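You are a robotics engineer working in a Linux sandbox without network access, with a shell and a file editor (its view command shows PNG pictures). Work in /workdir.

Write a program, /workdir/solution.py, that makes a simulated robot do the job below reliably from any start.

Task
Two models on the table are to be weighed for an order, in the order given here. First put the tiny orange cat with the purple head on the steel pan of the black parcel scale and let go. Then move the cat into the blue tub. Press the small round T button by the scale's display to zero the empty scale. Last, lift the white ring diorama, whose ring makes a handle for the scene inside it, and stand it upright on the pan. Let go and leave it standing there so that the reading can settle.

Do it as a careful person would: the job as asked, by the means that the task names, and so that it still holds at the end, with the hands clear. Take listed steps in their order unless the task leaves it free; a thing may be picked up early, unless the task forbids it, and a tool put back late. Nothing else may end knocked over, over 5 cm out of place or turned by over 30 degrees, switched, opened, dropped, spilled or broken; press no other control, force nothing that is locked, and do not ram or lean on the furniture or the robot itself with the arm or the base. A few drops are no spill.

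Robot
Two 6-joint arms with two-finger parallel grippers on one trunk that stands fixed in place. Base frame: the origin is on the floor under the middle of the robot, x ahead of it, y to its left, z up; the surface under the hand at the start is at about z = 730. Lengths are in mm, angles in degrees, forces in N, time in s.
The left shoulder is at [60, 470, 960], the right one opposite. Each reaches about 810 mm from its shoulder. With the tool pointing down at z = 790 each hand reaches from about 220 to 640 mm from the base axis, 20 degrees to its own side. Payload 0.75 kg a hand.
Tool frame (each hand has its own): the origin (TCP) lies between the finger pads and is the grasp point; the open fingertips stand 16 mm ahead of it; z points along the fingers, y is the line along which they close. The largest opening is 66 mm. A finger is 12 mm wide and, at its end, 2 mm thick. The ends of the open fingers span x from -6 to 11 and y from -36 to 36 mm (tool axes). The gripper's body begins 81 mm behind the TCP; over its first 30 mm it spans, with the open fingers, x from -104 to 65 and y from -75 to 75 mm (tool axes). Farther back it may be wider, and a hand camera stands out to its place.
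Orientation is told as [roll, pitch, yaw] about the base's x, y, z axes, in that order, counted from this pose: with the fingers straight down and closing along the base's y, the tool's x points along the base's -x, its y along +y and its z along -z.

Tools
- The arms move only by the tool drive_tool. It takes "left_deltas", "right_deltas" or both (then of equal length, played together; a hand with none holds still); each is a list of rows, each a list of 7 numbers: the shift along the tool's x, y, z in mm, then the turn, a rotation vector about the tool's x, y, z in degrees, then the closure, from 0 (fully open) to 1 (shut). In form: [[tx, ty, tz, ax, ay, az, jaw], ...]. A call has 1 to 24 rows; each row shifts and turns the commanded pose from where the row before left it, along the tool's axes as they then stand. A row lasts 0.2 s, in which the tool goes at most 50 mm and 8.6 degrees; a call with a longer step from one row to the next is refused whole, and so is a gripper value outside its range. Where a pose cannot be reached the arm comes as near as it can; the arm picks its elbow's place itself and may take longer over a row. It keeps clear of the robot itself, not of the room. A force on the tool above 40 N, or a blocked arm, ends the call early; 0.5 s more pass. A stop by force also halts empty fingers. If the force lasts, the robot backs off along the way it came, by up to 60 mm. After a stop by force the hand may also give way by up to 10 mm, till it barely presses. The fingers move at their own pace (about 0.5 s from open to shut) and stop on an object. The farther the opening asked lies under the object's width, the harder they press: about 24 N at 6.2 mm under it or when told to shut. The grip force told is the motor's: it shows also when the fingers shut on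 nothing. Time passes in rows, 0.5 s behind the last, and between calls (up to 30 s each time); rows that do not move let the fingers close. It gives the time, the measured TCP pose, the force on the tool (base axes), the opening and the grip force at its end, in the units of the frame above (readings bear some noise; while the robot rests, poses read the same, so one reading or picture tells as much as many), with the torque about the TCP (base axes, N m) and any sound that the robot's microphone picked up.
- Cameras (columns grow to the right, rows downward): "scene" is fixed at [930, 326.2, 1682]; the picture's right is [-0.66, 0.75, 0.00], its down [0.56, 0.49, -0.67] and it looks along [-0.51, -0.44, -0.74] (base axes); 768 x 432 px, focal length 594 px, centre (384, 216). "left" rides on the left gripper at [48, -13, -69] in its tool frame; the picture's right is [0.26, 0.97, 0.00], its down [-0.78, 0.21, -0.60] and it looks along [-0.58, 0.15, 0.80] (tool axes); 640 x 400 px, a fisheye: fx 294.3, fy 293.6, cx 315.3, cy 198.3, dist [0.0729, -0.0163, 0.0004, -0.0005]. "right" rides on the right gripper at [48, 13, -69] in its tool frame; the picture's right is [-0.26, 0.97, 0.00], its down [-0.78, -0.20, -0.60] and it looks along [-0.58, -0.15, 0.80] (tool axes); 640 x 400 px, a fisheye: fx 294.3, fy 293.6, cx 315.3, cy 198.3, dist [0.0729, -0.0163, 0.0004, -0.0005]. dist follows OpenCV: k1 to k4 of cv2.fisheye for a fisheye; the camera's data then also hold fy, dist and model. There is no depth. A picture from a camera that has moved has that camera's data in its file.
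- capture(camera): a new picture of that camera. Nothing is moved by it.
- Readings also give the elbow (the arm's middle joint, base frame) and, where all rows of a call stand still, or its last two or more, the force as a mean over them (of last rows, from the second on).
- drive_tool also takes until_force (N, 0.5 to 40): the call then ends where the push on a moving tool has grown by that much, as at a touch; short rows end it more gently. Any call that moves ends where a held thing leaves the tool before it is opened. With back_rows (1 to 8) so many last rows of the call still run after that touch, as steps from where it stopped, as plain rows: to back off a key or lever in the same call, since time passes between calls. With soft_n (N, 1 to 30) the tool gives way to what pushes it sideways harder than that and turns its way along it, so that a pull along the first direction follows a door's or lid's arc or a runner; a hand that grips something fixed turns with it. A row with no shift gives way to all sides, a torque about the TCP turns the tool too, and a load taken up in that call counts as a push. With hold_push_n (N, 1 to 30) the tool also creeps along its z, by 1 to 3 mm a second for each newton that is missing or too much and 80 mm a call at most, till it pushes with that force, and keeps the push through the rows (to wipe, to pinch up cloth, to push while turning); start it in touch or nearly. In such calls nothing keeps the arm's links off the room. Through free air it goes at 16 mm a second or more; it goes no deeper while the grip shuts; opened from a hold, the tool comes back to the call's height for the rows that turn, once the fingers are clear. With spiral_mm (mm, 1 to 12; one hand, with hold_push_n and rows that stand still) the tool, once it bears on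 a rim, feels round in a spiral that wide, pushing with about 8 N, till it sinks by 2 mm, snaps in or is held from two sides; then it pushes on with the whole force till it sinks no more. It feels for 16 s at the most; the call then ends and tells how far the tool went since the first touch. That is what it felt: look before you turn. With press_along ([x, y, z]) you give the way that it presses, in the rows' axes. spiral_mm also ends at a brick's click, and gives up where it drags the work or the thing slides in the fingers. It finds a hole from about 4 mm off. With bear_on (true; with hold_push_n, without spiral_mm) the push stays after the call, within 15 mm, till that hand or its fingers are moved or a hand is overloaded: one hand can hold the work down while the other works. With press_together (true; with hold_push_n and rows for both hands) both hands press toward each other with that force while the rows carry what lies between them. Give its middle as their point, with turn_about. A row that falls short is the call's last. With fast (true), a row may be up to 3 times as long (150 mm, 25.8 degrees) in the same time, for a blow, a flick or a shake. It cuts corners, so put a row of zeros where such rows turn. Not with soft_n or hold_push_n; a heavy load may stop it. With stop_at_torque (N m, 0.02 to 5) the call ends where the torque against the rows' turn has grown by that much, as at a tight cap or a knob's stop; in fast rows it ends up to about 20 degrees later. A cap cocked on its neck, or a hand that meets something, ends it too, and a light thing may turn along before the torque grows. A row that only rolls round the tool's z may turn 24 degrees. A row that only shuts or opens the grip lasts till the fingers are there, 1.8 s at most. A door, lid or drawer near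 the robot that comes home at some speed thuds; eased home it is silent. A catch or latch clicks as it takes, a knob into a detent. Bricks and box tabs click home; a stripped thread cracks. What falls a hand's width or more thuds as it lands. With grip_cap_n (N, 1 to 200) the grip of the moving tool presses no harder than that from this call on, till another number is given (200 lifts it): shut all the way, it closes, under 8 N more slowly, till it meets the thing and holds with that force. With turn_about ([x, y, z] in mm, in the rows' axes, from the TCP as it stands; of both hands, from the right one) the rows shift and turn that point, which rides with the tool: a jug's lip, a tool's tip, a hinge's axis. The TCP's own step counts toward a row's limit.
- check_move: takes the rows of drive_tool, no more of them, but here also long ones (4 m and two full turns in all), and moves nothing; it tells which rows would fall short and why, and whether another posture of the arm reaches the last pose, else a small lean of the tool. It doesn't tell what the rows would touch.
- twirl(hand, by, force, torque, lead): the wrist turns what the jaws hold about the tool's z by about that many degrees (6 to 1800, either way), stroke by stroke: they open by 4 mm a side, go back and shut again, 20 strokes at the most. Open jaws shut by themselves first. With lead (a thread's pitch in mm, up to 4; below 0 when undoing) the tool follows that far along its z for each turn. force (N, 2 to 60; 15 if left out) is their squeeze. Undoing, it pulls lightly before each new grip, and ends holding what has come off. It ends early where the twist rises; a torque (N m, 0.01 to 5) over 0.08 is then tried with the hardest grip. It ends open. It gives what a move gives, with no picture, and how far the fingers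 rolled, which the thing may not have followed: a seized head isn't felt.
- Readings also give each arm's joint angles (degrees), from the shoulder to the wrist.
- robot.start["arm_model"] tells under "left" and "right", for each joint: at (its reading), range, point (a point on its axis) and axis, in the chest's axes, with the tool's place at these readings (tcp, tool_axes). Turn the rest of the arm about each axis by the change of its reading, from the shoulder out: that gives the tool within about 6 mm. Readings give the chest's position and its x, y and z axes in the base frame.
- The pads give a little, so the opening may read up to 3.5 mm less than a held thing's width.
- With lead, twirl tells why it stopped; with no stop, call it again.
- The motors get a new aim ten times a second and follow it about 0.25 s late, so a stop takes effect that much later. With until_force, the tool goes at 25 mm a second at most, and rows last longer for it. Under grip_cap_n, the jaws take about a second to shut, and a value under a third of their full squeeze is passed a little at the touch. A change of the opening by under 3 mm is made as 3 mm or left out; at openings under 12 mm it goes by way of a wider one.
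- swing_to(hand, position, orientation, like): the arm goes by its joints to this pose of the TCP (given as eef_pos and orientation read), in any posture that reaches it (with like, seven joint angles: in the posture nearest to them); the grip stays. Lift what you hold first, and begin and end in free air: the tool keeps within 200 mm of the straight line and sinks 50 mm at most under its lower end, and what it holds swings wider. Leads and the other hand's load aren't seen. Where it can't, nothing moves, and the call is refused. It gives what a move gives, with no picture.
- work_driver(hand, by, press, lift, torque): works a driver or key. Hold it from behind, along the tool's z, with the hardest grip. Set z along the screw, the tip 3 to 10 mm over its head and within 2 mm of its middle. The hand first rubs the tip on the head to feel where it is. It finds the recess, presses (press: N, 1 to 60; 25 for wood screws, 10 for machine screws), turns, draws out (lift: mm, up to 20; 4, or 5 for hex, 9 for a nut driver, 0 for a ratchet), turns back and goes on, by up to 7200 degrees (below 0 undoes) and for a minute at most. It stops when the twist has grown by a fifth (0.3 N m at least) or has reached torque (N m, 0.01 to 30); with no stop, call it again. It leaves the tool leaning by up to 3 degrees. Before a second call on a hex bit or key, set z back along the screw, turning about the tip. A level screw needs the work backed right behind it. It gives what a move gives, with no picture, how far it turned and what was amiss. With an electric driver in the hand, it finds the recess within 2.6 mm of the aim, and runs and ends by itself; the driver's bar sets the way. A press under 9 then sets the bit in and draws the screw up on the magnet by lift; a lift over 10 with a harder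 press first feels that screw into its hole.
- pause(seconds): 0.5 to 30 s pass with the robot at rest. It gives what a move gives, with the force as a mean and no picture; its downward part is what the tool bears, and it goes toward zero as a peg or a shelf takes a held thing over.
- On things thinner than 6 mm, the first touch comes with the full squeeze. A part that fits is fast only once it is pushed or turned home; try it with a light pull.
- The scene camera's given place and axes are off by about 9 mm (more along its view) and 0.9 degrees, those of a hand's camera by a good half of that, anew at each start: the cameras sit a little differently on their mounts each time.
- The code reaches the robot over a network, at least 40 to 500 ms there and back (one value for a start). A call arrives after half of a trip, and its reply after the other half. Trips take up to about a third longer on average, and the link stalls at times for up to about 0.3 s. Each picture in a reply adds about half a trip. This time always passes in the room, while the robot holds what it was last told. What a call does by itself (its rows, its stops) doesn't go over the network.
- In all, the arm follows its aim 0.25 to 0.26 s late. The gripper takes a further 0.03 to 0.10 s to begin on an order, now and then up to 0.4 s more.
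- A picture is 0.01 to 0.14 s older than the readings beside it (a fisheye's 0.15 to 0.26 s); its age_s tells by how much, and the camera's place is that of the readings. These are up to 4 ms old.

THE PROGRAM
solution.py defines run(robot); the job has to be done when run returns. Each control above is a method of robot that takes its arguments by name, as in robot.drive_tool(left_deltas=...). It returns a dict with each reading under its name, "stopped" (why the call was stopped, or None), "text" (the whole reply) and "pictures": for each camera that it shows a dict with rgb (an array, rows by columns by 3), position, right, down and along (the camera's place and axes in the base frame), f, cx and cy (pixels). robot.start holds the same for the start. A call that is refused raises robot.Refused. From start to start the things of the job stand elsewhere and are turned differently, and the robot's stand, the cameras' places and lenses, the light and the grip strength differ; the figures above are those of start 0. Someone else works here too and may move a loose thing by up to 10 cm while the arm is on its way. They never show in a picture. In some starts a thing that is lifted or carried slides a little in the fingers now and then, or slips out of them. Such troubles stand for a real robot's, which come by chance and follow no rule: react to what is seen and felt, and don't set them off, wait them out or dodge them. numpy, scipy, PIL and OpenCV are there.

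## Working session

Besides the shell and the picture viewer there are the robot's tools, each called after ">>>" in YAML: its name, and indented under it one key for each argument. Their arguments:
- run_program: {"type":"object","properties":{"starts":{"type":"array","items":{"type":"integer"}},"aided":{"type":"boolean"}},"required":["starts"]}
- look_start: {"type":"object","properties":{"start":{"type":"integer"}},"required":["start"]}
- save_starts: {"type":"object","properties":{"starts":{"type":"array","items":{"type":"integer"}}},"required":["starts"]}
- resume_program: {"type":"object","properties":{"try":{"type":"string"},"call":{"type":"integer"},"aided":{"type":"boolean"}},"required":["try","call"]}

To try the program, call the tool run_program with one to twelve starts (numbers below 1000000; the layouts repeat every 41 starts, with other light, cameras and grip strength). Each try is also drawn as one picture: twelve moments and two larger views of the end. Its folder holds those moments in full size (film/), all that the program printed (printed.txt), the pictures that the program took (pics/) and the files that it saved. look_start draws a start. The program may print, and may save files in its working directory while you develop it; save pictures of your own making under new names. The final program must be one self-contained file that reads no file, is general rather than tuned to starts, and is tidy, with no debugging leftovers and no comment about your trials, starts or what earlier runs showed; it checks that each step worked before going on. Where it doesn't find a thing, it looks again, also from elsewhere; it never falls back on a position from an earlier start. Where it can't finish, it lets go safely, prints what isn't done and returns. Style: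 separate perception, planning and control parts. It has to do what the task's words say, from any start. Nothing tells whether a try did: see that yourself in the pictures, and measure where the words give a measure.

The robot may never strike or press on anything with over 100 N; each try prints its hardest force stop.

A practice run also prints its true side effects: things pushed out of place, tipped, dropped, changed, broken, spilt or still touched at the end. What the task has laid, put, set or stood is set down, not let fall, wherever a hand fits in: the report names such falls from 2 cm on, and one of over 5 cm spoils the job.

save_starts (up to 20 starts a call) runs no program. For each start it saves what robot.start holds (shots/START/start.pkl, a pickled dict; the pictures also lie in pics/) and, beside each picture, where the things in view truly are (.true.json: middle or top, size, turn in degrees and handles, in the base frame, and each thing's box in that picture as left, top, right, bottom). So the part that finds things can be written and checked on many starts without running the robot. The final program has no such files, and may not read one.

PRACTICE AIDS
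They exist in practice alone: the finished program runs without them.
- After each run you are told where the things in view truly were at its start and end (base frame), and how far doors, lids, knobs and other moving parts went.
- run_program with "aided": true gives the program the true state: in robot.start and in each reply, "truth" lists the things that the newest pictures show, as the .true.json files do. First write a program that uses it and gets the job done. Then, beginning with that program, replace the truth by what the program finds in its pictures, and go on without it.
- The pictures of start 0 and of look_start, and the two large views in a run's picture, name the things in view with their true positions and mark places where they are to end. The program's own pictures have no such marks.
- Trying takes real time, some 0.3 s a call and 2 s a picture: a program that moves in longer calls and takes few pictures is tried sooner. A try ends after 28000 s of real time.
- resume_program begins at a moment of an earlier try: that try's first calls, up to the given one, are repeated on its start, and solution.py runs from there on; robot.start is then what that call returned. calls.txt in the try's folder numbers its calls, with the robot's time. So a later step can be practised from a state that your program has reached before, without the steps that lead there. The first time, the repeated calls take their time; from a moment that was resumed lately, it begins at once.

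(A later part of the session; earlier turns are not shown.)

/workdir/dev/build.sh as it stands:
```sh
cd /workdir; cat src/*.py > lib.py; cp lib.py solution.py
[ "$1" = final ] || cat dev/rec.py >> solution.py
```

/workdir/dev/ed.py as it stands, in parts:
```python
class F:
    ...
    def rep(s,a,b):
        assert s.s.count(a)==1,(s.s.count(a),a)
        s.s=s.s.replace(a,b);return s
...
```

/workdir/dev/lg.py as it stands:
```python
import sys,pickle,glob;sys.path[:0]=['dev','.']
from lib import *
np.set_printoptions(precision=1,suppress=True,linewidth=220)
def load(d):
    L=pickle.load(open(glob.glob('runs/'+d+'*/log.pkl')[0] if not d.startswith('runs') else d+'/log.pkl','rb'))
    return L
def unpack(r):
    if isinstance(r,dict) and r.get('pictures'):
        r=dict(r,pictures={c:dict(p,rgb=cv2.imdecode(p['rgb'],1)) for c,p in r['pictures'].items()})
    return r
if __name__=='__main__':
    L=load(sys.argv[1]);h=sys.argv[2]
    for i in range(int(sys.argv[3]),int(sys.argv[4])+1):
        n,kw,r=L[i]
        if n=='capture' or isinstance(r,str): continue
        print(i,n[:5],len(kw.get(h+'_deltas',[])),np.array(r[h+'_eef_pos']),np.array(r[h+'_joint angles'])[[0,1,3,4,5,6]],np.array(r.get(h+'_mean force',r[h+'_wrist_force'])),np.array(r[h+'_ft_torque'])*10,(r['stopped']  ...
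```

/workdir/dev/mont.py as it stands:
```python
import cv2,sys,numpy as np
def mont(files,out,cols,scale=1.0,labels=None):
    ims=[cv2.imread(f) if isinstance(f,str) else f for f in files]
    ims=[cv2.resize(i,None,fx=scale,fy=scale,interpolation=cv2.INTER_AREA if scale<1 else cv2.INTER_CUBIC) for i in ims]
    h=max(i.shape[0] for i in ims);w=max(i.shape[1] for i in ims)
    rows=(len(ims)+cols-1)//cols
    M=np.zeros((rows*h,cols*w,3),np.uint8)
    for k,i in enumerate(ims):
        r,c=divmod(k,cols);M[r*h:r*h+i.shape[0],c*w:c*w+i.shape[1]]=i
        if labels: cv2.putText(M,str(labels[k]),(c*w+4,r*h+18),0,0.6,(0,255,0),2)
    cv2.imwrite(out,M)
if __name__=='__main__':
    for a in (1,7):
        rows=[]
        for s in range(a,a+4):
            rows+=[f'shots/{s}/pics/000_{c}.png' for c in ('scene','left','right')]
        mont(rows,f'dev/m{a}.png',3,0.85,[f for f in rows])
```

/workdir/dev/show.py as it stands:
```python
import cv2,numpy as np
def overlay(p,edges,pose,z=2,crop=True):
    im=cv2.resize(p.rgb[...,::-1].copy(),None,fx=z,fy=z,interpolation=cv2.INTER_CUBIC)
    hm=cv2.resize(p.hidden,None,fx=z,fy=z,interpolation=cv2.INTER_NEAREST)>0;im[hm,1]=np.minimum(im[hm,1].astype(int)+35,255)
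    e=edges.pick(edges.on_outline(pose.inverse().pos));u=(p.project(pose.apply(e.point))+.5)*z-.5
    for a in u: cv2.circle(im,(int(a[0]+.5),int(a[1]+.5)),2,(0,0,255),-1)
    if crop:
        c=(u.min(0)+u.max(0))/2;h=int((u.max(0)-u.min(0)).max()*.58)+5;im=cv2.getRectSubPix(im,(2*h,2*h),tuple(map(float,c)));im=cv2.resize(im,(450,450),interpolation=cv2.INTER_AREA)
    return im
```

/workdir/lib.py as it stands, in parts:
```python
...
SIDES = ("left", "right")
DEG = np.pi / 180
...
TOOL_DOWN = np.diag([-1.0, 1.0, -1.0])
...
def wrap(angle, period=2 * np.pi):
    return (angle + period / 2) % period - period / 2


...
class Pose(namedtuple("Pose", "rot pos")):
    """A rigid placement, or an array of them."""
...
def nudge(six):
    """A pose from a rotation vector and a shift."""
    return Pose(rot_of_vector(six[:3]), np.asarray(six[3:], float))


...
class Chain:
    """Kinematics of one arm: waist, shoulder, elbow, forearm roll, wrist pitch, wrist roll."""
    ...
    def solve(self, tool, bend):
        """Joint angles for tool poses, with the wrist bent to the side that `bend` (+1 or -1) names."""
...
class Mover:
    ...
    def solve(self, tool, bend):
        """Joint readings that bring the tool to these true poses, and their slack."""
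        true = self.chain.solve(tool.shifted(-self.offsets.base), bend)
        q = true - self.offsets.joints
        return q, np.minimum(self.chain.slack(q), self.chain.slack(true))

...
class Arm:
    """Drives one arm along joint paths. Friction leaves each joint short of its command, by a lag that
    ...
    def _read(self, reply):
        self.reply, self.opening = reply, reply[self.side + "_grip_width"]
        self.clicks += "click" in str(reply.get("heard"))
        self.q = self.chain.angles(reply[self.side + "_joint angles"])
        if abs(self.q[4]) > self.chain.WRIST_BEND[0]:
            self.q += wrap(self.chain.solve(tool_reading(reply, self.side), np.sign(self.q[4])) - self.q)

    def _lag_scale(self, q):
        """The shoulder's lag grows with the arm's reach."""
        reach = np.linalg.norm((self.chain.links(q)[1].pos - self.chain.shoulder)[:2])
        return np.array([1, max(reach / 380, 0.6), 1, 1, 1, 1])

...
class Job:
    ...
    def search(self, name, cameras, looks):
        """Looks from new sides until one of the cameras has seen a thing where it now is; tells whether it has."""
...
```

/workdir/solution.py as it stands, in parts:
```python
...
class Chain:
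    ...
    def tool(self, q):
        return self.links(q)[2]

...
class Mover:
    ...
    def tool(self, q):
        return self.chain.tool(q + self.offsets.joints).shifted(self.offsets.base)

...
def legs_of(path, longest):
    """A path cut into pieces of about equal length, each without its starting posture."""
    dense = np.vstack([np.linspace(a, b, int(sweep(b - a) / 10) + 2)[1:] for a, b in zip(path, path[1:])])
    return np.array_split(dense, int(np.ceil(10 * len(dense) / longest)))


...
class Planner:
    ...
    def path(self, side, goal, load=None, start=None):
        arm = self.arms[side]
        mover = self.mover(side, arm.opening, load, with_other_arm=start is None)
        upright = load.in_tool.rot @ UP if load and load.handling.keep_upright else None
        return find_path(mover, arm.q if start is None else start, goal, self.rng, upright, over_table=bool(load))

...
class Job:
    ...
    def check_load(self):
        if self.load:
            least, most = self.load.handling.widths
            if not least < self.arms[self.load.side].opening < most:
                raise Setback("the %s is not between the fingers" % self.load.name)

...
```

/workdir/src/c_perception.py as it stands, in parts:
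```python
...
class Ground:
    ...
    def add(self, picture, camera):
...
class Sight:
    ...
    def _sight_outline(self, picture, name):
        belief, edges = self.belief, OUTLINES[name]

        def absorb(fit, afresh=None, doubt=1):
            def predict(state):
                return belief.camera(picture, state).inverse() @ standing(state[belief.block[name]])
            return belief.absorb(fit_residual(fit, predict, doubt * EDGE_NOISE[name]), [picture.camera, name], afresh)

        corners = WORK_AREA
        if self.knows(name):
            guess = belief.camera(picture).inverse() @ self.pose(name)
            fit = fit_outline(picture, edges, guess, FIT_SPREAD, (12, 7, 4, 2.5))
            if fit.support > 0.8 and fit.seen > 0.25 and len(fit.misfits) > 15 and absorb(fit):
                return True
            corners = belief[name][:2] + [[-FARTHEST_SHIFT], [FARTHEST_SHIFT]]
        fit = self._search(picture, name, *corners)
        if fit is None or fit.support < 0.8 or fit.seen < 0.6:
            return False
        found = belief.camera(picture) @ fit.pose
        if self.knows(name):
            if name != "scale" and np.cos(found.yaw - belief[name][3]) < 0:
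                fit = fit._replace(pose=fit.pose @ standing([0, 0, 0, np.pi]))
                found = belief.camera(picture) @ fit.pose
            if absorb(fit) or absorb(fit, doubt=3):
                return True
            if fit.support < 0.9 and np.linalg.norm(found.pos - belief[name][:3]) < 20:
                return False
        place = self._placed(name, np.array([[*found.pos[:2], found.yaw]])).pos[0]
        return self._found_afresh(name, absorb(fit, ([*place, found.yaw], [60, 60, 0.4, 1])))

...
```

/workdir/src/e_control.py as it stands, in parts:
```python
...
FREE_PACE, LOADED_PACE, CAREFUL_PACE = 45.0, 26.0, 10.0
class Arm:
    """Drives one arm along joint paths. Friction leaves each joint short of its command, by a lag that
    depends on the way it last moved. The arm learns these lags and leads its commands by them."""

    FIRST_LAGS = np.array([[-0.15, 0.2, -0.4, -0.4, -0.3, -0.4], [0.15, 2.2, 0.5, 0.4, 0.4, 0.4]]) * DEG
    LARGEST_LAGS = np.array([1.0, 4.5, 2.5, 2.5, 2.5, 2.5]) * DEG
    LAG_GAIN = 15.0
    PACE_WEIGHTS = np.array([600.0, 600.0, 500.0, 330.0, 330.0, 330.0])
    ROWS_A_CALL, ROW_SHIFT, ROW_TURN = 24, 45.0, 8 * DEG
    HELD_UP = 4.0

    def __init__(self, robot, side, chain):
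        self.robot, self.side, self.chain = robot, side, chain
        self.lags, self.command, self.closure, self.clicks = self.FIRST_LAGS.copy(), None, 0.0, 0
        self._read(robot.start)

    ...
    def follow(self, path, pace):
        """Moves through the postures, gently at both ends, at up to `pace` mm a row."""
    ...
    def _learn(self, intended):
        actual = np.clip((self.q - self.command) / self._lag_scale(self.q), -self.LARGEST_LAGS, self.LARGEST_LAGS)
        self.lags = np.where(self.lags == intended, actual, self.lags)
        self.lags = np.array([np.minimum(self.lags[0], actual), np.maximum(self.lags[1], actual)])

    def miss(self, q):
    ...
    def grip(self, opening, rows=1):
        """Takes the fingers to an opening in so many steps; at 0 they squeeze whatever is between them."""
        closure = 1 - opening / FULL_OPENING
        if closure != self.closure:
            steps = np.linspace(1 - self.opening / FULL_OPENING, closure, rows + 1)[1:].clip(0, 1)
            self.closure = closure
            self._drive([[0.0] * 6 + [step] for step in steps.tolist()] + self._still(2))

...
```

View /workdir/dev/a.png

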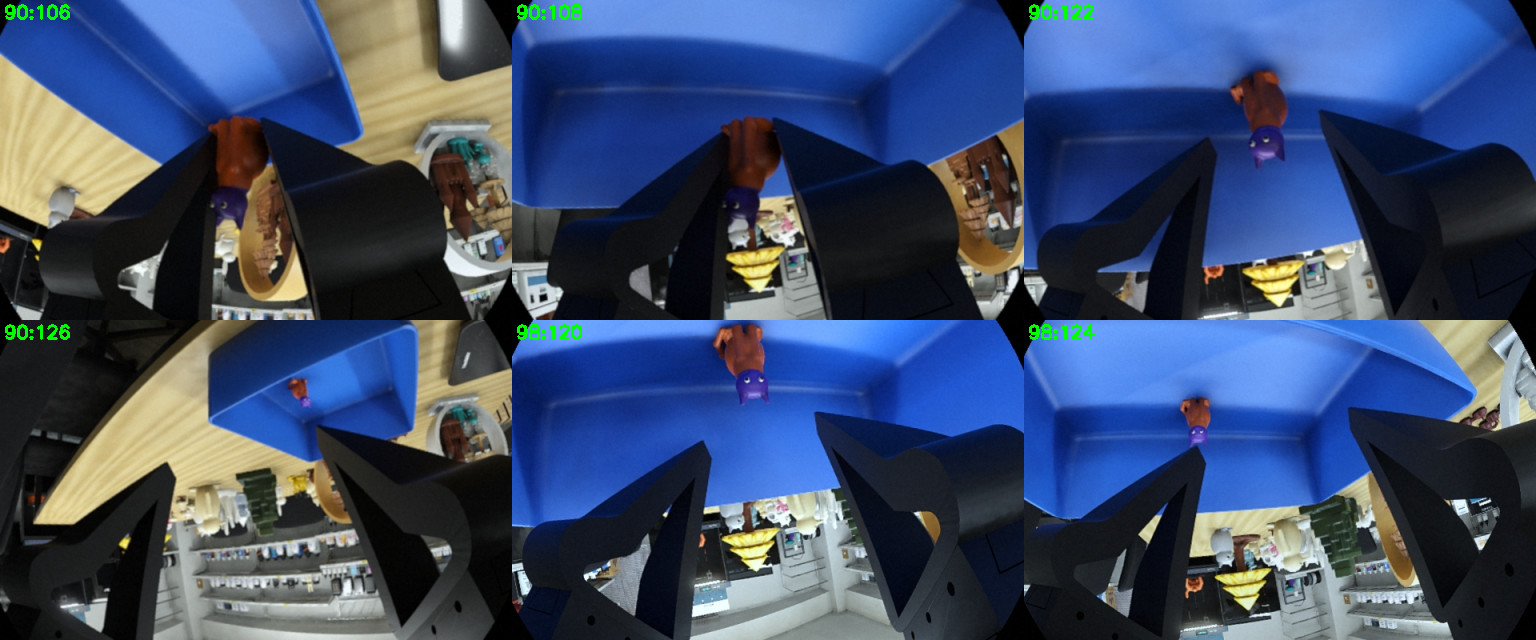

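```bash
cd /workdir && cat > dev/k11.py <<'E'
# reconstruct commands; print joint moves and lags
from lg import *
def track(d,h):
    L=load('runs/'+d);st=L[0][2];ch=Chain(st['arm_model'][h],np.array(st['chest position']))
    class R: start=st
    a=Arm(R,h,ch);cmd=None;out=[]
    for i,(n,kw,r) in enumerate(L):
        if i==0 or isinstance(r,str) or n=='capture': continue
        q0=a.q.copy()
        if n=='swing_to' and kw['hand']==h:
            cmd=Pose(Rotation.from_euler('xyz',kw['orientation'],degrees=True).as_matrix()@TOOL_DOWN,np.array(kw['position']))
        elif h+'_deltas' in kw and cmd is not None:
            for row in kw[h+'_deltas']: cmd=cmd@nudge(np.r_[np.array(row[3:6])*DEG,row[:3]])
        else: continue
        a._read(r);c=ch.solve(cmd,np.sign(a.q[4]));out.append((i,len(kw.get(h+'_deltas',[])),a.q-q0,wrap(a.q-c)/a._lag_scale(a.q),a.q.copy()))
    return out
if __name__=='__main__':
    np.set_printoptions(precision=2)
    for i,n,dq,lag,q in track(sys.argv[1],sys.argv[2]):
        if int(sys.argv[3])<=i<=int(sys.argv[4]): print(i,n,dq/DEG,lag/DEG)
E
python3 dev/k11.py 012_start90 right 84 128; awk -F'[][ ]' '$2>=84 && $2<=108' runs/012_start90/notes.txt | grep follow | cut -c1-170; grep -h "follow" runs/012_*/notes.txt | python3 -c "
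import sys,re,numpy as np
E=[(np.linalg.norm([float(x) for x in re.search(r'err \[(.*?)\]',l)[1].split()]),l.strip()) for l in sys.stdin]
e=np.array([x for x,_ in E]);print(len(e),np.percentile(e,[50,90,99]))
for x,l in sorted(E)[::-1][:25]: print(l[:110])"
```

```text
85 18 [ -5.2    8.79 -10.77  10.3   13.07 -61.41] [ 0.07  0.4   0.38 -0.15 -0.03  0.08]
87 17 [ -3.07  10.06  -3.61  12.49  14.83 -61.48] [ 0.07  0.41  0.39 -0.23 -0.12  0.25]
89 5 [-0.15  0.22 -0.76 -0.06  0.1  -0.12] [ 0.19  0.39  0.34 -0.29 -0.24  0.34]
90 11 [ 0.89  0.71  3.52  0.66 -3.98 -1.08] [-0.11  0.53 -0.9  -0.42  0.26  0.3 ]
91 5 [ 0.23 -0.08  1.07  0.16 -0.7  -0.11] [-0.18  0.61 -0.41 -0.39  0.07  0.19]
92 4 [ 0.04 -0.03 -0.62  0.19  0.06 -0.29] [-0.21  0.68  0.21 -0.2  -0.07 -0.09]
94 7 [ 0.7   0.11  2.13  0.55 -2.2  -0.18] [-0.28  0.42 -0.34  0.    0.08 -0.06]
95 4 [ 0.09  0.3  -0.1  -0.12 -0.47 -0.07] [-0.26  0.39  0.18  0.09 -0.24 -0.13]
96 5 [ 0.51  0.16  0.81 -0.27 -0.26 -0.05] [-0.02  0.32 -0.25 -0.18  0.1  -0.18]
97 4 [ 0.01  0.49 -0.39  0.37 -0.13  0.3 ] [ 0.22  0.61 -0.11 -0.2   0.31  0.11]
98 4 [-0.11 -0.02  0.05  0.08 -0.37 -0.03] [ 0.35  0.88 -0.5  -0.12  0.16  0.49]
99 4 [-0.29 -0.12  0.45  0.22 -0.21 -0.52] [ 0.19  1.06 -0.29  0.11 -0.21  0.35]
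100 4 [ 0.02 -0.04  0.05 -0.14  0.38 -0.21] [ 0.05  1.22  0.14  0.25 -0.19  0.13]
101 10 [ 0.04 -0.02  0.02 -0.36  0.05 -0.06] [ 0.09  1.2   0.16 -0.11 -0.14  0.07]
102 15 [-0.03 -4.64 -0.13 -0.52  4.89  2.64] [-0.08  2.09  0.21 -0.13 -0.21 -0.15]
103 21 [ -6.25  -7.42 -10.02 -11.28  -6.25  42.62] [ 0.18  1.91  0.57 -0.04 -0.06  0.07]
105 20 [ -3.85   5.92  -4.86  -1.22 -21.04  36.79] [ 0.16  0.5   0.15 -0.28  0.59  0.14]
107 21 [ -3.42  10.64  -2.8    0.58 -23.29  35.88] [ 0.11  0.38  0.59  0.19  0.68 -0.63]
110 10 [-0.11  3.78 -0.66  0.86 -3.55 -0.61] [-0.02  0.47  0.5   0.19  0.16 -0.43]
111 3 [ 0.01  0.47 -0.08 -0.01 -0.31  0.05] [-0.01  0.56  0.48  0.06  0.13 -0.23]
112 3 [-0.03  0.35 -0.11  0.23 -0.22 -0.17] [-0.04  0.57  0.44  0.16  0.17 -0.27]
113 3 [ 0.01  0.19 -0.06  0.05 -0.13 -0.06] [-0.03  0.46  0.46  0.1   0.3  -0.18]
114 3 [-0.02  0.23  0.01  0.14 -0.23 -0.16] [-0.04  0.38  0.55  0.11  0.33 -0.21]
115 3 [ 0.02  0.43 -0.14  0.12 -0.28 -0.13] [-0.02  0.43  0.51  0.11  0.29 -0.19]
116 3 [ 0.02  0.61 -0.53 -0.05  0.01  0.06] [-0.01  0.6   0.08 -0.06  0.55  0.  ]
117 3 [-0.01  0.24  0.08  0.33 -0.49 -0.35] [-0.02  0.52  0.27  0.14  0.3  -0.21]
118 3 [ 0.01  0.07  0.09  0.42 -0.51 -0.57] [-0.01  0.32  0.47  0.44  0.03 -0.64]
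119 2 [ 0.01 -0.01 -0.03 -0.11  0.13  0.12] [-0.    0.59  0.37  0.47 -0.16 -0.69]
120 7 [-0.01  0.03 -0.07  0.19  0.19 -0.08] [-0.01  0.61  0.29  0.66  0.03 -0.77]
121 14 [-0.04 -2.74  0.48 -2.21  4.29  2.78] [-0.07  2.41 -0.76  0.24  0.1  -0.12]
123 3 [ 0.05 -0.01  0.02 -0.44  0.43  0.52] [-0.02  2.41 -0.74 -0.2   0.53  0.4 ]
124 24 [-25.92 -10.39  -0.07  29.87  34.47 -67.48] [ 0.29  1.42 -0.33 -0.53 -0.25  0.49]
125 3 [-0.03  0.01 -0.02 -0.    0.03 -0.02] [ 0.26  1.43 -0.35 -0.53 -0.22  0.47]
128 11 [  9.44  -8.54  10.09 -10.81  -3.03  17.71] [-0.1   2.48 -1.1  -0.19  0.42 -0.02]
[85 t199] follow right pace 45 err [ 1.3  0.3 -0.3] F [-16. -10.   0.] elbow 62 w 47.5 
[87 t203] follow right pace 45 err [ 0.3 -0.2 -0.4] F [-19.  -9.   2.] elbow 59 w 47.5 
[89 t205] follow right pace 10 err [0.1 0.9 0.1] F [-19.  -9.   3.] elbow 58 w 47.5 
[90 t208] follow right pace 10 err [ 2.6 -1.6  0.9] F [5. 2. 3.] elbow 61 w 47.5 
[91 t209] follow right pace 10 err [-1.8 -1.6 -2.7] F [7. 3. 2.] elbow 62 w 47.5 
[92 t211] follow right pace 10 err [ 0.8  0.8 -0.2] F [-16.  -9.   4.] elbow 62 w 47.5 
[94 t213] follow right pace 10 err [0.4 0.4 3. ] F [5. 2. 5.] elbow 64 w 47.5 
[95 t214] follow right pace 10 err [1.  1.  0.1] F [3. 0. 3.] elbow 64 w 47.5 
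[96 t216] follow right pace 10 err [-2.2 -0.   0.6] F [5. 2. 4.] elbow 65 w 47.5 
[97 t217] follow right pace 10 err [-1.5  1.3 -1.8] F [-8. -5.  5.] elbow 64 w 47.5 
[98 t219] follow right pace 10 err [-0.1  1.4 -2.2] F [7. 5. 2.] elbow 64 w 47.5 
[99 t220] follow right pace 10 err [-0.  -0.8 -2.8] F [18. 10. -1.] elbow 65 w 47.3 
[100 t221] follow right pace 10 err [-1.3 -1.5 -2.1] F [-4. -1. -2.] elbow 65 w 47.5 
[102 t228] follow right pace 10 err [-1.8 -3.7 -9.8] F [ 2.  1. -9.] elbow 65 w 19.5 
[103 t233] follow right pace 26 err [-3.   1.6  0.5] F [ 0.  1. -8.] elbow 55 w 19.5 
[105 t238] follow right pace 26 err [ 3.2  0.6 23.1] F [-20.  -8.   1.] elbow 50 w 19.5 
[107 t243] follow right pace 26 err [-1.8 -0.2 -0.8] F [-23.  -6.   4.] elbow 47 w 19.5 
889 [ 1.96468827  4.80602752 12.4469531 ]
[121 t263] follow right pace 10 err [ -5.5  -2.3 -30. ] F [26.  6. -9.] elbow 46 w 48.4
[105 t238] follow right pace 26 err [ 3.2  0.6 23.1] F [-20.  -8.   1.] elbow 50 w 19.5
[57 t148] follow right pace 10 err [ -1.7  -5.7 -21.4] F [-1. -3. -8.] elbow 59 w 20.2
[82 t194] follow right pace 45 err [ 0.7  0.6 18.6] F [-12.  -9.  -1.] elbow 73 w 47.5
[65 t164] follow right pace 10 err [ 5.2  4.4 16.9] F [2. 2. 5.] elbow 89 w 20.2
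[79 t184] follow right pace 10 err [ -2.3  -3.5 -16.7] F [ 4.  5. -9.] elbow 89 w 47.5
[197 t443] follow left pace 10 err [ -0.4   0.7 -15. ] F [ -1.   0. -12.] elbow 65 w 43.5
[92 t260] follow right pace 10 err [ 2.2  5.9 12.7] F [ 5. 10. -9.] elbow 57 w 22.6
[56 t150] follow right pace 10 err [ -1.5  -1.1 -12.5] F [13. 27. -9.] elbow 45 w 19.1
[31 t119] follow left pace 45 err [-0.6 -0.4 12.4] F [-2.  4. -8.] elbow 45 w 65.9
[28 t89] follow left pace 45 err [ -0.9   1.6 -11.8] F [-23.  12.  -8.] elbow 48 w 66.0
[150 t312] follow right pace 10 err [ -2.   -3.3 -11.1] F [ 1. -1. -9.] elbow 112 w 0.0
[172 t372] follow left pace 10 err [ 0.5 -0.1 11.3] F [ 4. -5. -8.] elbow 39 w 66.1
[139 t295] follow right pace 10 err [ 1.9  4.  10.4] F [1. 2. 6.] elbow 113 w 65.9
[125 t271] follow right pace 45 err [ 0.3  1.3 11. ] F [18. -0. -1.] elbow 46 w 65.9
[102 t228] follow right pace 10 err [-1.8 -3.7 -9.8] F [ 2.  1. -9.] elbow 65 w 19.5
[159 t370] follow left pace 10 err [ -0.3   2.1 -10.3] F [  3.  -4. -10.] elbow 46 w 43.3
[128 t278] follow right pace 45 err [ 0.6 -2.1 -9.8] F [25. -1. -2.] elbow 56 w 65.9
[199 t468] follow right pace 45 err [ 3.6 -0.6  8.7] F [10.  2.  4.] elbow 108 w 66.0
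[215 t479] follow right pace 10 err [3.4 3.1 7.4] F [-1. -1. -9.] elbow 58 w 65.5
[215 t475] follow left pace 10 err [-3.   0.1  8.1] F [ 1. -3. -8.] elbow 37 w 65.9
[158 t347] follow right pace 10 err [-0.4  0.3 -8.4] F [ -1.  -2. -12.] elbow 40 w 43.4
[71 t220] follow left pace 45 err [-0.8  2.7 -7.8] F [ 3. -1. -9.] elbow 110 w 66.0
[177 t422] follow right pace 10 err [-0.9 -1.6 -8. ] F [ 2.  3. -9.] elbow 42 w 43.4
[10 t38] follow right pace 45 err [-1.  -0.6 -8.1] F [-2. -0.  5.] elbow 50 w 65.9
```

```bash
cd /workdir && cat > dev/k12.py <<'E'
from lg import *
np.set_printoptions(precision=2)
d,h=sys.argv[1:3];want=list(map(int,sys.argv[3:]))
L=load('runs/'+d);st=L[0][2];ch=Chain(st['arm_model'][h],np.array(st['chest position']))
class R: start=st
a=Arm(R,h,ch);cmd=None
for i,(n,kw,r) in enumerate(L):
    if i==0 or isinstance(r,str) or n=='capture': continue
    q0=a.q.copy();C=[]
    if n=='swing_to' and kw['hand']==h: cmd=Pose(Rotation.from_euler('xyz',kw['orientation'],degrees=True).as_matrix()@TOOL_DOWN,np.array(kw['position']))
    elif h+'_deltas' in kw and cmd is not None:
        C=[ch.solve(cmd,np.sign(a.q[4]))[1]]
        for row in kw[h+'_deltas']: cmd=cmd@nudge(np.r_[np.array(row[3:6])*DEG,row[:3]]);C.append(ch.solve(cmd,np.sign(a.q[4]))[1])
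    else: continue
    a._read(r)
    if i in want: print(i,'q %.2f -> %.2f'%(q0[1]/DEG,a.q[1]/DEG),'scale %.2f'%a._lag_scale(a.q)[1],np.array(C)/DEG)
E
python3 dev/k12.py 012_start90 right 57 65 79 82 102 103 105 107 110 121; awk -F'[][ ]' '$2>=48 && $2<=83' runs/012_start90/notes.txt | grep follow | cut -c1-170;python3 dev/k11.py 012_start90 right 48 83
```

```text
57 q 61.82 -> 59.00 scale 1.39 [61.37 61.24 60.95 60.51 59.91 59.19 58.43 57.71 57.11 56.67 56.38 56.17 56.17 56.17 56.17]
65 q 38.98 -> 40.75 scale 1.13 [36.58 36.8  37.18 37.77 38.52 39.26 39.86 40.23 40.46 40.46 40.46 40.46]
79 q 44.83 -> 40.53 scale 1.14 [44.21 44.33 44.05 43.66 43.13 42.47 41.72 40.93 40.18 39.52 38.99 38.6  38.32 38.11 38.11 38.11 38.11]
82 q 40.53 -> 40.66 scale 1.25 [38.11 38.18 38.25 38.36 38.5  38.68 38.89 39.12 39.36 39.6  39.81 39.99 40.14 40.25 40.33 40.39 40.39 40.39 40.39]
102 q 61.19 -> 56.55 scale 1.35 [59.58 59.35 59.07 58.65 58.09 57.41 56.64 55.88 55.19 54.63 54.22 53.94 53.73 53.73 53.73 53.73]
103 q 56.55 -> 49.12 scale 1.38 [53.73 53.56 53.37 53.12 52.8  52.39 51.9  51.34 50.73 50.09 49.45 48.85 48.29 47.81 47.41 47.09 46.85 46.66 46.49 46.49 46.49 46.49]
105 q 49.12 -> 55.05 scale 1.42 [46.49 46.42 46.32 46.4  46.83 47.37 48.02 48.76 49.56 50.38 51.18 51.91 52.57 53.11 53.54 53.87 54.12 54.33 54.33 54.33 54.33]
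107 q 55.05 -> 65.69 scale 1.46 [54.33 54.84 55.43 56.18 57.05 57.57 58.19 58.9  59.68 60.5  61.32 62.1  62.81 63.43 63.95 64.36 64.67 64.92 65.13 65.13 65.13 65.13]
110 q 65.69 -> 69.47 scale 1.46 [65.13 65.38 65.84 66.55 67.37 68.08 68.53 68.78 68.78 68.78 68.78]
121 q 72.09 -> 69.35 scale 1.47 [71.2  71.19 70.88 70.41 69.78 69.02 68.21 67.44 66.81 66.35 66.03 65.81 65.81 65.81 65.81]
[49 t132] follow right pace 10 err [-0.4  1.5  0.3] F [ -8. -20.   2.] elbow 59 w 48.0 
[50 t134] follow right pace 10 err [-1.9  1.5 -0.2] F [2. 6. 4.] elbow 59 w 48.0 
[51 t136] follow right pace 10 err [-0.2  0.2 -1. ] F [1. 4. 3.] elbow 60 w 48.0 
[53 t138] follow right pace 10 err [-1.3 -0.9  0.9] F [-3. -4.  4.] elbow 60 w 48.0 
[54 t140] follow right pace 10 err [1.4 1.4 2.2] F [ -8. -16.   5.] elbow 59 w 48.0 
[55 t141] follow right pace 10 err [ 1.2  0.4 -0. ] F [-1. -4.  3.] elbow 60 w 48.0 
[57 t148] follow right pace 10 err [ -1.7  -5.7 -21.4] F [-1. -3. -8.] elbow 59 w 20.2 
[58 t152] follow right pace 26 err [-0.6  1.7  0.8] F [10. 20. -3.] elbow 65 w 20.2 
[60 t156] follow right pace 26 err [-1.3 -1.3 -0. ] F [10. 16. -4.] elbow 77 w 20.2 
[62 t160] follow right pace 26 err [-0.6  1.2 -1.1] F [12. 12. -6.] elbow 88 w 20.2 
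[65 t164] follow right pace 10 err [ 5.2  4.4 16.9] F [2. 2. 5.] elbow 89 w 20.2 
[79 t184] follow right pace 10 err [ -2.3  -3.5 -16.7] F [ 4.  5. -9.] elbow 89 w 47.5 
[82 t194] follow right pace 45 err [ 0.7  0.6 18.6] F [-12.  -9.  -1.] elbow 73 w 47.5 
49 5 [ 0.35  0.23 -1.17 -0.35  0.25 -0.07] [-0.23  0.28  0.61  0.15  0.12  0.05]
50 9 [-0.16  2.85  0.47 -0.03 -3.16 -0.25] [ 0.03  0.39 -0.14  0.12  0.26  0.02]
51 4 [-0.24 -0.04  0.25 -0.01 -0.23 -0.22] [ 0.05  0.48 -0.17  0.11  0.16 -0.2 ]
53 7 [-0.05  1.53 -0.   -0.06 -1.11  0.21] [ 0.17  0.41 -0.17  0.06  0.66 -0.3 ]
54 5 [-0.27  0.58 -0.15  0.02 -1.32  0.16] [ 0.08  0.27  0.53  0.07  0.47 -0.14]
55 4 [ 0.02  0.19  0.1  -0.12 -0.08  0.1 ] [ 0.01  0.27 -0.15 -0.05  0.19 -0.04]
56 10 [-0.02  0.08  0.    0.12  0.02  0.02] [-0.01  0.33 -0.15  0.07  0.21 -0.01]
57 14 [-0.02 -2.82 -0.77  0.36  5.94 -0.99] [-0.1   2.04  0.26  0.09  0.21 -0.22]
58 14 [ -3.63 -12.     5.78   6.93   4.24 -10.08] [ 0.06  2.16 -0.6   0.04  0.47  0.21]
60 15 [-10.18  -4.33  12.5   -2.86  -9.75 -16.89] [ 0.03  2.02 -0.29  0.19  0.57  0.12]
62 15 [ -9.9   -3.69  11.47  -2.99  -9.98 -16.17] [ 0.11  2.12 -0.25  0.43  0.28  0.21]
65 11 [-0.03  1.77  0.62 -0.83 -4.29  0.04] [ 0.11  0.26 -0.31  0.25  0.22 -0.28]
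66 3 [-0.06  0.34  0.11 -0.03 -0.45 -0.01] [ 0.06  0.23 -0.24  0.26  0.19 -0.34]
67 3 [-0.    0.17  0.4  -0.05 -0.57  0.07] [ 0.05  0.04  0.12  0.24  0.03 -0.32]
68 3 [-0.    0.59  0.01 -0.02 -0.32  0.05] [ 0.05  0.23  0.11  0.26  0.12 -0.32]
69 3 [ 0.01  0.49 -0.04 -0.1  -0.08  0.12] [ 0.06  0.32  0.04  0.2   0.44 -0.26]
70 3 [-0.02  0.39  0.07  0.09 -0.4  -0.15] [ 0.04  0.31  0.09  0.32  0.45 -0.46]
71 3 [ 0.    0.48 -0.03 -0.05 -0.45  0.06] [ 0.04  0.39  0.05  0.32  0.41 -0.46]
72 3 [-0.12  0.09 -0.01  0.05 -0.43 -0.06] [-0.08  0.12  0.03  0.41  0.37 -0.57]
73 3 [ 0.04  0.53 -0.04 -0.14 -0.41  0.07] [-0.04  0.23 -0.02  0.32  0.36 -0.55]
74 3 [ 0.04  0.4   0.05 -0.04 -0.45 -0.  ] [-0.    0.23  0.04  0.32  0.3  -0.61]
75 3 [-0.03  0.28 -0.08 -0.02 -0.2  -0.  ] [-0.03  0.12 -0.03  0.34  0.5  -0.67]
76 3 [-0.01 -0.02  0.08 -0.03 -0.2   0.01] [-0.04 -0.25  0.06  0.36  0.69 -0.71]
77 2 [ 0.    0.01 -0.04  0.    0.03 -0.  ] [-0.04  0.26  0.08  0.31  0.1  -0.64]
78 7 [-0.02  0.32 -0.13  0.01  0.24  0.2 ] [-0.05  0.54 -0.05  0.32  0.34 -0.45]
79 16 [-0.13 -4.3  -0.91  0.68  6.43 -1.21] [-0.03  2.13  0.29  0.28 -0.25 -0.38]
82 18 [ -6.87   0.13 -15.59   7.31  12.06 -61.38] [ 0.13  0.21  0.77 -0.18 -0.14  0.43]
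```

```bash
cd /workdir && cat > dev/k13.py <<'E'
from lg import *
import glob
np.set_printoptions(precision=2)
W=[]
for d in sorted(glob.glob(sys.argv[1])):
  L=load(d);st=L[0][2]
  for h in SIDES:
    ch=Chain(st['arm_model'][h],np.array(st['chest position']))
    class R: start=st
    a=Arm(R,h,ch);cmd=None;S=[[[],[]] for _ in range(6)]
    for i,(n,kw,r) in enumerate(L):
        if i==0 or isinstance(r,str) or n=='capture': continue
        q0=a.q.copy();C=[]
        if n=='swing_to' and kw['hand']==h: cmd=Pose(Rotation.from_euler('xyz',kw['orientation'],degrees=True).as_matrix()@TOOL_DOWN,np.array(kw['position']))
        elif h+'_deltas' in kw and cmd is not None:
            for row in kw[h+'_deltas']: cmd=cmd@nudge(np.r_[np.array(row[3:6])*DEG,row[:3]]);C.append(ch.solve(cmd,np.sign(a.q[4]) ))
        else: continue
        a._read(r)
        if r['stopped']: cmd=None
        if len(C)>=10 and cmd is not None:
            C=np.array(C);D=wrap(np.diff(C[-10:-3],axis=0));lag=wrap(a.q-C[-1])/a._lag_scale(a.q)/DEG
            for j in range(6):
                if abs(lag).max()<5 and abs(a.q[j]-q0[j])>2*DEG and (np.sign(D[:,j])==np.sign(a.q[j]-q0[j])).all(): S[j][int(D[0,j]<0)].append(lag[j])
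    if min(len(x) for x in S[1])>=2:
        m=np.array([[np.median(x) if x else np.nan for x in s] for s in S]).T;sd=[np.std(x) for x in S[1]]
        W.append(m[1]-m[0]);print(d[-6:],h[0],m[0],m[1],np.array(sd))
print(np.nanpercentile(W,[0,10,50,90,100],axis=0))
E
OMP_NUM_THREADS=1 python3 dev/k13.py 'runs/01[12]_*'
```

```text
start1 l [-0.12  0.08 -0.12 -0.02 -0.21 -0.14] [0.1  2.38 0.88 0.31 0.21 0.43] [0.22 0.6 ]
start1 r [-0.1   0.25 -0.04 -0.05 -0.32 -0.16] [0.22 1.95 0.91 0.19 0.27 0.25] [0.13 0.37]
tart10 l [-0.14  0.2   0.   -0.11 -0.24 -0.34] [0.21 1.88 0.89 0.14 0.3  0.41] [0.29 0.24]
tart10 r [-0.2   0.18 -0.03 -0.26 -0.23 -0.22] [0.03 2.06 0.77 0.03 0.29 0.12] [0.21 0.35]
tart11 l [-0.28  0.29 -0.03 -0.32 -0.25 -0.33] [0.09 2.26 0.7  0.15 0.25 0.12] [0.13 0.23]
tart11 r [-0.21  0.29 -0.13 -0.11 -0.26 -0.2 ] [0.17 2.24 0.66 0.2  0.28 0.18] [0.18 0.21]
tart14 l [-0.08  0.26 -0.14 -0.09 -0.25 -0.22] [0.14 2.14 0.85 0.11 0.26 0.38] [0.14 0.22]
tart14 r [-0.2   0.31  0.01 -0.08 -0.07 -0.36] [0.18 2.14 0.58 0.21 0.18 0.27] [0.18 0.26]
tart19 l [-0.11  0.08  0.    0.04 -0.18 -0.2 ] [ 0.12  1.97  0.85 -0.03  0.3   0.34] [0.12 0.22]
tart19 r [-0.27  0.32 -0.39 -0.21  0.   -0.26] [0.02 2.22 0.48 0.09 0.33 0.1 ] [0.17 0.21]
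tart21 l [-0.05  0.34  0.04 -0.33 -0.29 -0.01] [0.15 1.95 0.7  0.19 0.32 0.15] [0.16 0.27]
tart21 r [-0.17  0.34 -0.16 -0.12 -0.47 -0.6 ] [ 0.04  2.12  1.02  0.26  0.15 -0.16] [0.24 0.67]
tart30 l [-0.13  0.12 -0.02 -0.3  -0.11  0.03] [0.18 2.1  0.78 0.13 0.18 0.27] [0.34 0.65]
tart30 r [-0.12  0.26 -0.02 -0.24 -0.17 -0.18] [0.08 1.96 0.64 0.23 0.22 0.3 ] [0.27 0.22]
tart31 l [-0.15  0.18 -0.04 -0.24 -0.12 -0.22] [0.13 2.21 0.92 0.05 0.4  0.25] [0.13 0.19]
tart31 r [-0.29  0.24 -0.06 -0.13 -0.1  -0.4 ] [-0.01  2.08  0.57  0.17  0.31  0.13] [0.14 0.22]
tart33 l [-0.19  0.15 -0.32 -0.05  0.02 -0.1 ] [0.19 2.21 0.65 0.22 0.38 0.39] [0.07 0.28]
tart33 r [-0.11  0.26 -0.03 -0.23 -0.15 -0.1 ] [0.16 2.2  0.85 0.14 0.15 0.34] [0.12 0.17]
tart35 l [-0.26  0.13 -0.11 -0.24 -0.23 -0.16] [0.1  2.05 0.71 0.23 0.18 0.29] [0.33 0.6 ]
tart35 r [-0.23  0.34 -0.22 -0.24 -0.31 -0.21] [0.07 2.27 0.67 0.11 0.25 0.28] [0.18 0.37]
start5 l [-0.1   0.18  0.13 -0.25 -0.42 -0.18] [ 0.19  2.05  1.   -0.    0.15  0.05] [0.17 0.12]
start5 r [-0.21  0.16 -0.09 -0.36 -0.16 -0.33] [0.15 1.96 0.91 0.27 0.37 0.13] [0.12 0.22]
tart58 l [-0.3   0.2   0.04  0.09 -0.28 -0.29] [0.09 2.23 0.76 0.23 0.19 0.28] [0.16 0.41]
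tart58 r [-0.1   0.4  -0.31 -0.02 -0.05 -0.17] [0.21 2.27 0.37 0.35 0.31 0.2 ] [0.15 0.17]
art100 l [-0.11  0.16  0.01 -0.14 -0.27 -0.18] [0.22 1.95 1.08 0.34 0.14 0.24] [0.19 0.17]
art100 r [-0.13  0.13  0.04 -0.16 -0.29 -0.27] [0.05 1.97 1.11 0.13 0.14 0.32] [0.15 0.14]
art102 l [-0.15  0.15 -0.16 -0.2  -0.05 -0.21] [0.17 2.17 0.69 0.3  0.39 0.2 ] [0.1  0.08]
art102 r [-0.12  0.17 -0.07 -0.33 -0.28 -0.21] [0.18 2.16 0.82 0.11 0.22 0.21] [0.15 0.1 ]
art104 l [-0.23  0.17  0.11 -0.05 -0.03 -0.31] [0.17 2.09 0.85 0.45 0.34 0.12] [0.2 0.2]
art104 r [-0.11  0.21 -0.01 -0.22 -0.31 -0.19] [0.2  2.15 0.88 0.11 0.04 0.22] [0.15 0.44]
art106 l [-0.12  0.22  0.09 -0.25 -0.17 -0.42] [0.25 1.98 0.86 0.26 0.32 0.16] [0.2  0.25]
art106 r [-0.19  0.23  0.12 -0.25 -0.1  -0.27] [0.21 1.93 0.95 0.2  0.3  0.22] [0.11 0.16]
art109 l [-0.23 -0.09 -0.12 -0.06 -0.12 -0.1 ] [0.19 2.31 0.81 0.06 0.12 0.23] [0.06 0.2 ]
art109 r [-0.21  0.17  0.01 -0.15 -0.41 -0.19] [0.05 1.98 0.84 0.33 0.33 0.12] [0.15 0.24]
art110 l [-0.28  0.2  -0.25 -0.19 -0.13 -0.1 ] [0.13 2.12 0.55 0.53 0.46 0.26] [0.2  0.23]
art110 r [-0.2  -0.    0.18 -0.22 -0.41 -0.41] [0.1  1.9  1.21 0.3  0.21 0.23] [0.23 0.25]
tart85 l [-0.25  0.1  -0.06 -0.22 -0.14 -0.21] [0.2  2.07 0.87 0.31 0.31 0.31] [0.1  0.21]
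tart85 r [-0.22  0.26 -0.15  0.06 -0.31 -0.27] [0.18 2.08 0.87 0.11 0.27 0.27] [0.12 0.13]
tart88 l [-0.11  0.14  0.08 -0.48 -0.57 -0.16] [0.16 2.2  0.89 0.18 0.17 0.35] [0.19 0.19]
tart88 r [-0.13  0.33 -0.15 -0.12 -0.09 -0.19] [0.22 2.22 0.57 0.14 0.36 0.25] [0.2 0.2]
tart90 l [-0.1   0.34 -0.22 -0.23 -0.24  0.05] [0.28 1.99 0.77 0.14 0.34 0.44] [0.21 0.35]
tart90 r [-0.14  0.23 -0.31 -0.2  -0.18 -0.14] [0.12 2.11 0.75 0.19 0.24 0.21] [0.19 0.55]
tart94 l [-0.23  0.18 -0.25 -0.23 -0.23 -0.18] [0.13 2.17 0.86 0.08 0.22 0.18] [0.23 0.25]
tart94 r [-0.1   0.21 -0.05 -0.21 -0.24 -0.21] [0.11 2.13 0.86 0.02 0.39 0.29] [0.15 0.16]
tart97 l [-0.19  0.12  0.03 -0.3  -0.22 -0.13] [0.2  2.16 0.6  0.24 0.34 0.28] [0.16 0.77]
tart97 r [-0.19  0.1   0.11 -0.14 -0.4  -0.28] [ 0.06  2.23  1.01  0.04  0.02 -0.02] [0.13 0.24]
tart98 l [-0.28  0.13 -0.12 -0.34 -0.22 -0.25] [0.15 2.37 0.86 0.27 0.26 0.18] [0.25 0.23]
tart98 r [-0.11  0.27 -0.09 -0.27 -0.17 -0.13] [0.21 2.16 0.75 0.17 0.37 0.41] [0.19 0.35]
[[ 0.17  1.61  0.57 -0.07  0.24  0.16]
 [ 0.22  1.7   0.67  0.2   0.34  0.33]
 [ 0.32  1.9   0.88  0.36  0.48  0.44]
 [ 0.4   2.06  1.04  0.54  0.61  0.58]
 [ 0.45  2.39  1.17  0.72  0.74  0.74]]
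```

```bash
cd /workdir && grep -E "digest.*(tub|scale|ring)\*" runs/012_*/notes.txt | awk -F'[][ ]' '$2>0' | sed 's/runs.012_//;s/.notes.txt//' | cut -c1-130; OMP_NUM_THREADS=1 python3 dev/k10.py tub 012_start98:120
```

```text
start100:[7 t27] digest right ff0 scale*[ 374. -164.] tub[ 620. -249.] 
start100:[168 t398] digest right ff2 ring*[ 389. -169.] tub[ 620. -244.] scale[ 370. -171.] cat[ 637. -242.] 
start102:[173 t437] digest right ff3 ring*[ 389. -221.] tub[ 731. -304.] cat[ 691. -282.] 
start104:[43 t124] digest right ff3 ring*[486. -34.] 
start104:[178 t402] digest left ff3 ring*[371. -41.] tub[ 729. -305.] scale[ 413. -223.] 
start104:[220 t481] digest right ff3 ring*[ 434. -225.] tub[ 729. -305.] 
start106:[216 t475] digest left ff3 ring*[ 438. -167.] tub[ 732. -224.] 
start109:[196 t454] digest right ff3 ring*[ 430. -175.] tub[ 700. -248.] scale[ 413. -173.] cat[ 693. -276.] 
start110:[175 t399] digest left ff3 scale[ 421. -170.] ring*[306. -15.] 
start110:[216 t479] digest right ff3 ring*[ 439. -171.] tub[ 677. -191.] cat[ 675. -154.] 
start85:[181 t396] digest right ff3 ring*[ 389. -173.] tub[ 643. -274.] scale[ 369. -166.] cat[ 617. -260.] 
start88:[7 t26] digest right ff1 scale*[ 419. -177.] tub[ 756. -301.] 
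start88:[173 t372] digest left ff2 ring*[ 435. -164.] 
start90:[192 t385] digest left ff3 ring*[ 381. -167.] tub[ 659. -252.] cat[ 695. -255.] 
start94:[7 t27] digest right ff1 scale*[ 373. -170.] tub[ 684. -281.] cat[288.   9.] 
start94:[169 t410] digest left ff2 ring*[ 388. -167.] tub[ 683. -273.] 
start97:[208 t499] digest right ff3 ring*[ 385. -218.] tub[ 680. -312.] scale[ 368. -219.] 
start98:[120 t280] digest right ff2 tub*[ 643. -216.] cat*[ 717. -230.] 
start98:[125 t287] digest scene ff0 scale[ 422. -164.] ring[510.  17.] tub*[ 677. -230.] 
start98:[176 t372] digest right ff3 ring*[ 438. -166.] tub[ 680. -232.] scale[ 422. -164.] cat[ 718. -228.] 
012_start98 120 right ['cat'] ['1.00/0.10', '0.00/0.01', '1.00/0.29', '0.32/0.27', '0.19/0.30'] [ 47.3 131.4  -0.1] [  2.4   3.3 122.9] dist 206
```

```bash
cd /workdir && cat dev/ed.py && python3 - <<'E'
import sys;sys.path.insert(0,'dev')
from ed import F
with F('e_control.py') as f:
    f.rep('''    LAG_GAIN = 15.0
''','''    LEAST_LAG_SPAN = np.array([0.1, 1.5, 0.3, 0.1, 0.1, 0.1]) * DEG
    LAG_GAIN = 15.0
''')
    f.rep('''        self.lags = np.where(self.lags == intended, actual, self.lags)
        self.lags = np.array([np.minimum(self.lags[0], actual), np.maximum(self.lags[1], actual)])
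''','''        low, high = self.lags
        self.lags = np.array([np.minimum(actual, np.where(low == intended, high - self.LEAST_LAG_SPAN, low)),
                              np.maximum(actual, np.where(high == intended, low + self.LEAST_LAG_SPAN, high))])
''')
with F('c_perception.py') as f:
    f.rep('''        if fit is None or fit.support < 0.8 or fit.seen < 0.6:
''','''        if fit is None or fit.support < 0.8 or fit.seen < 0.6 or len(fit.misfits) < 25:
''')
E
cat > dev/inject.py <<'E'


# ---- fault injection (development only)
_travel = Job.travel
_done = set()
def travel(s, side, path, name, places):
    seed = int(abs(s.robot.start["left_eef_pos"][0]) * 10)
    if s.load and path is not None:
        key = (s.load.name, name if s.load.name == "cat" else "")
        wanted = [("cat", "scale"), ("cat", "tub")][seed % 2]
        if key == wanted and key not in _done:
            _done.add(key)
            dense = np.vstack(legs_of(path, 1e9)); arm = s.arms[side]
            n = int(len(dense) * [0.15, 0.35, 0.55][seed // 2 % 3]) + 1
            arm.follow(dense[:n], LOADED_PACE)
            print("injected drop", key, arm.chain.tool(arm.q).pos)
            arm.grip(40); arm.grip(0); s.check_load()
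    return _travel(s, side, path, name, places)
Job.travel = travel
E
sh dev/build.sh; cat dev/inject.py >> solution.py; python3 -c "import solution"
```

```text
class F:
    def __init__(s,p): s.p='/workdir/src/'+p;s.s=open(s.p).read()
    def rep(s,a,b):
        assert s.s.count(a)==1,(s.s.count(a),a)
        s.s=s.s.replace(a,b);return s
    def cut(s,a,b,new):
        assert s.s.count(a)==1,(s.s.count(a),a)
        i=s.s.index(a);j=s.s.index(b,i+1) if b else len(s.s);s.s=s.s[:i]+new+s.s[j:];return s
    def __enter__(s): return s
    def __exit__(s,t,*a):
        if t is None: open(s.p,'w').write(s.s)
```

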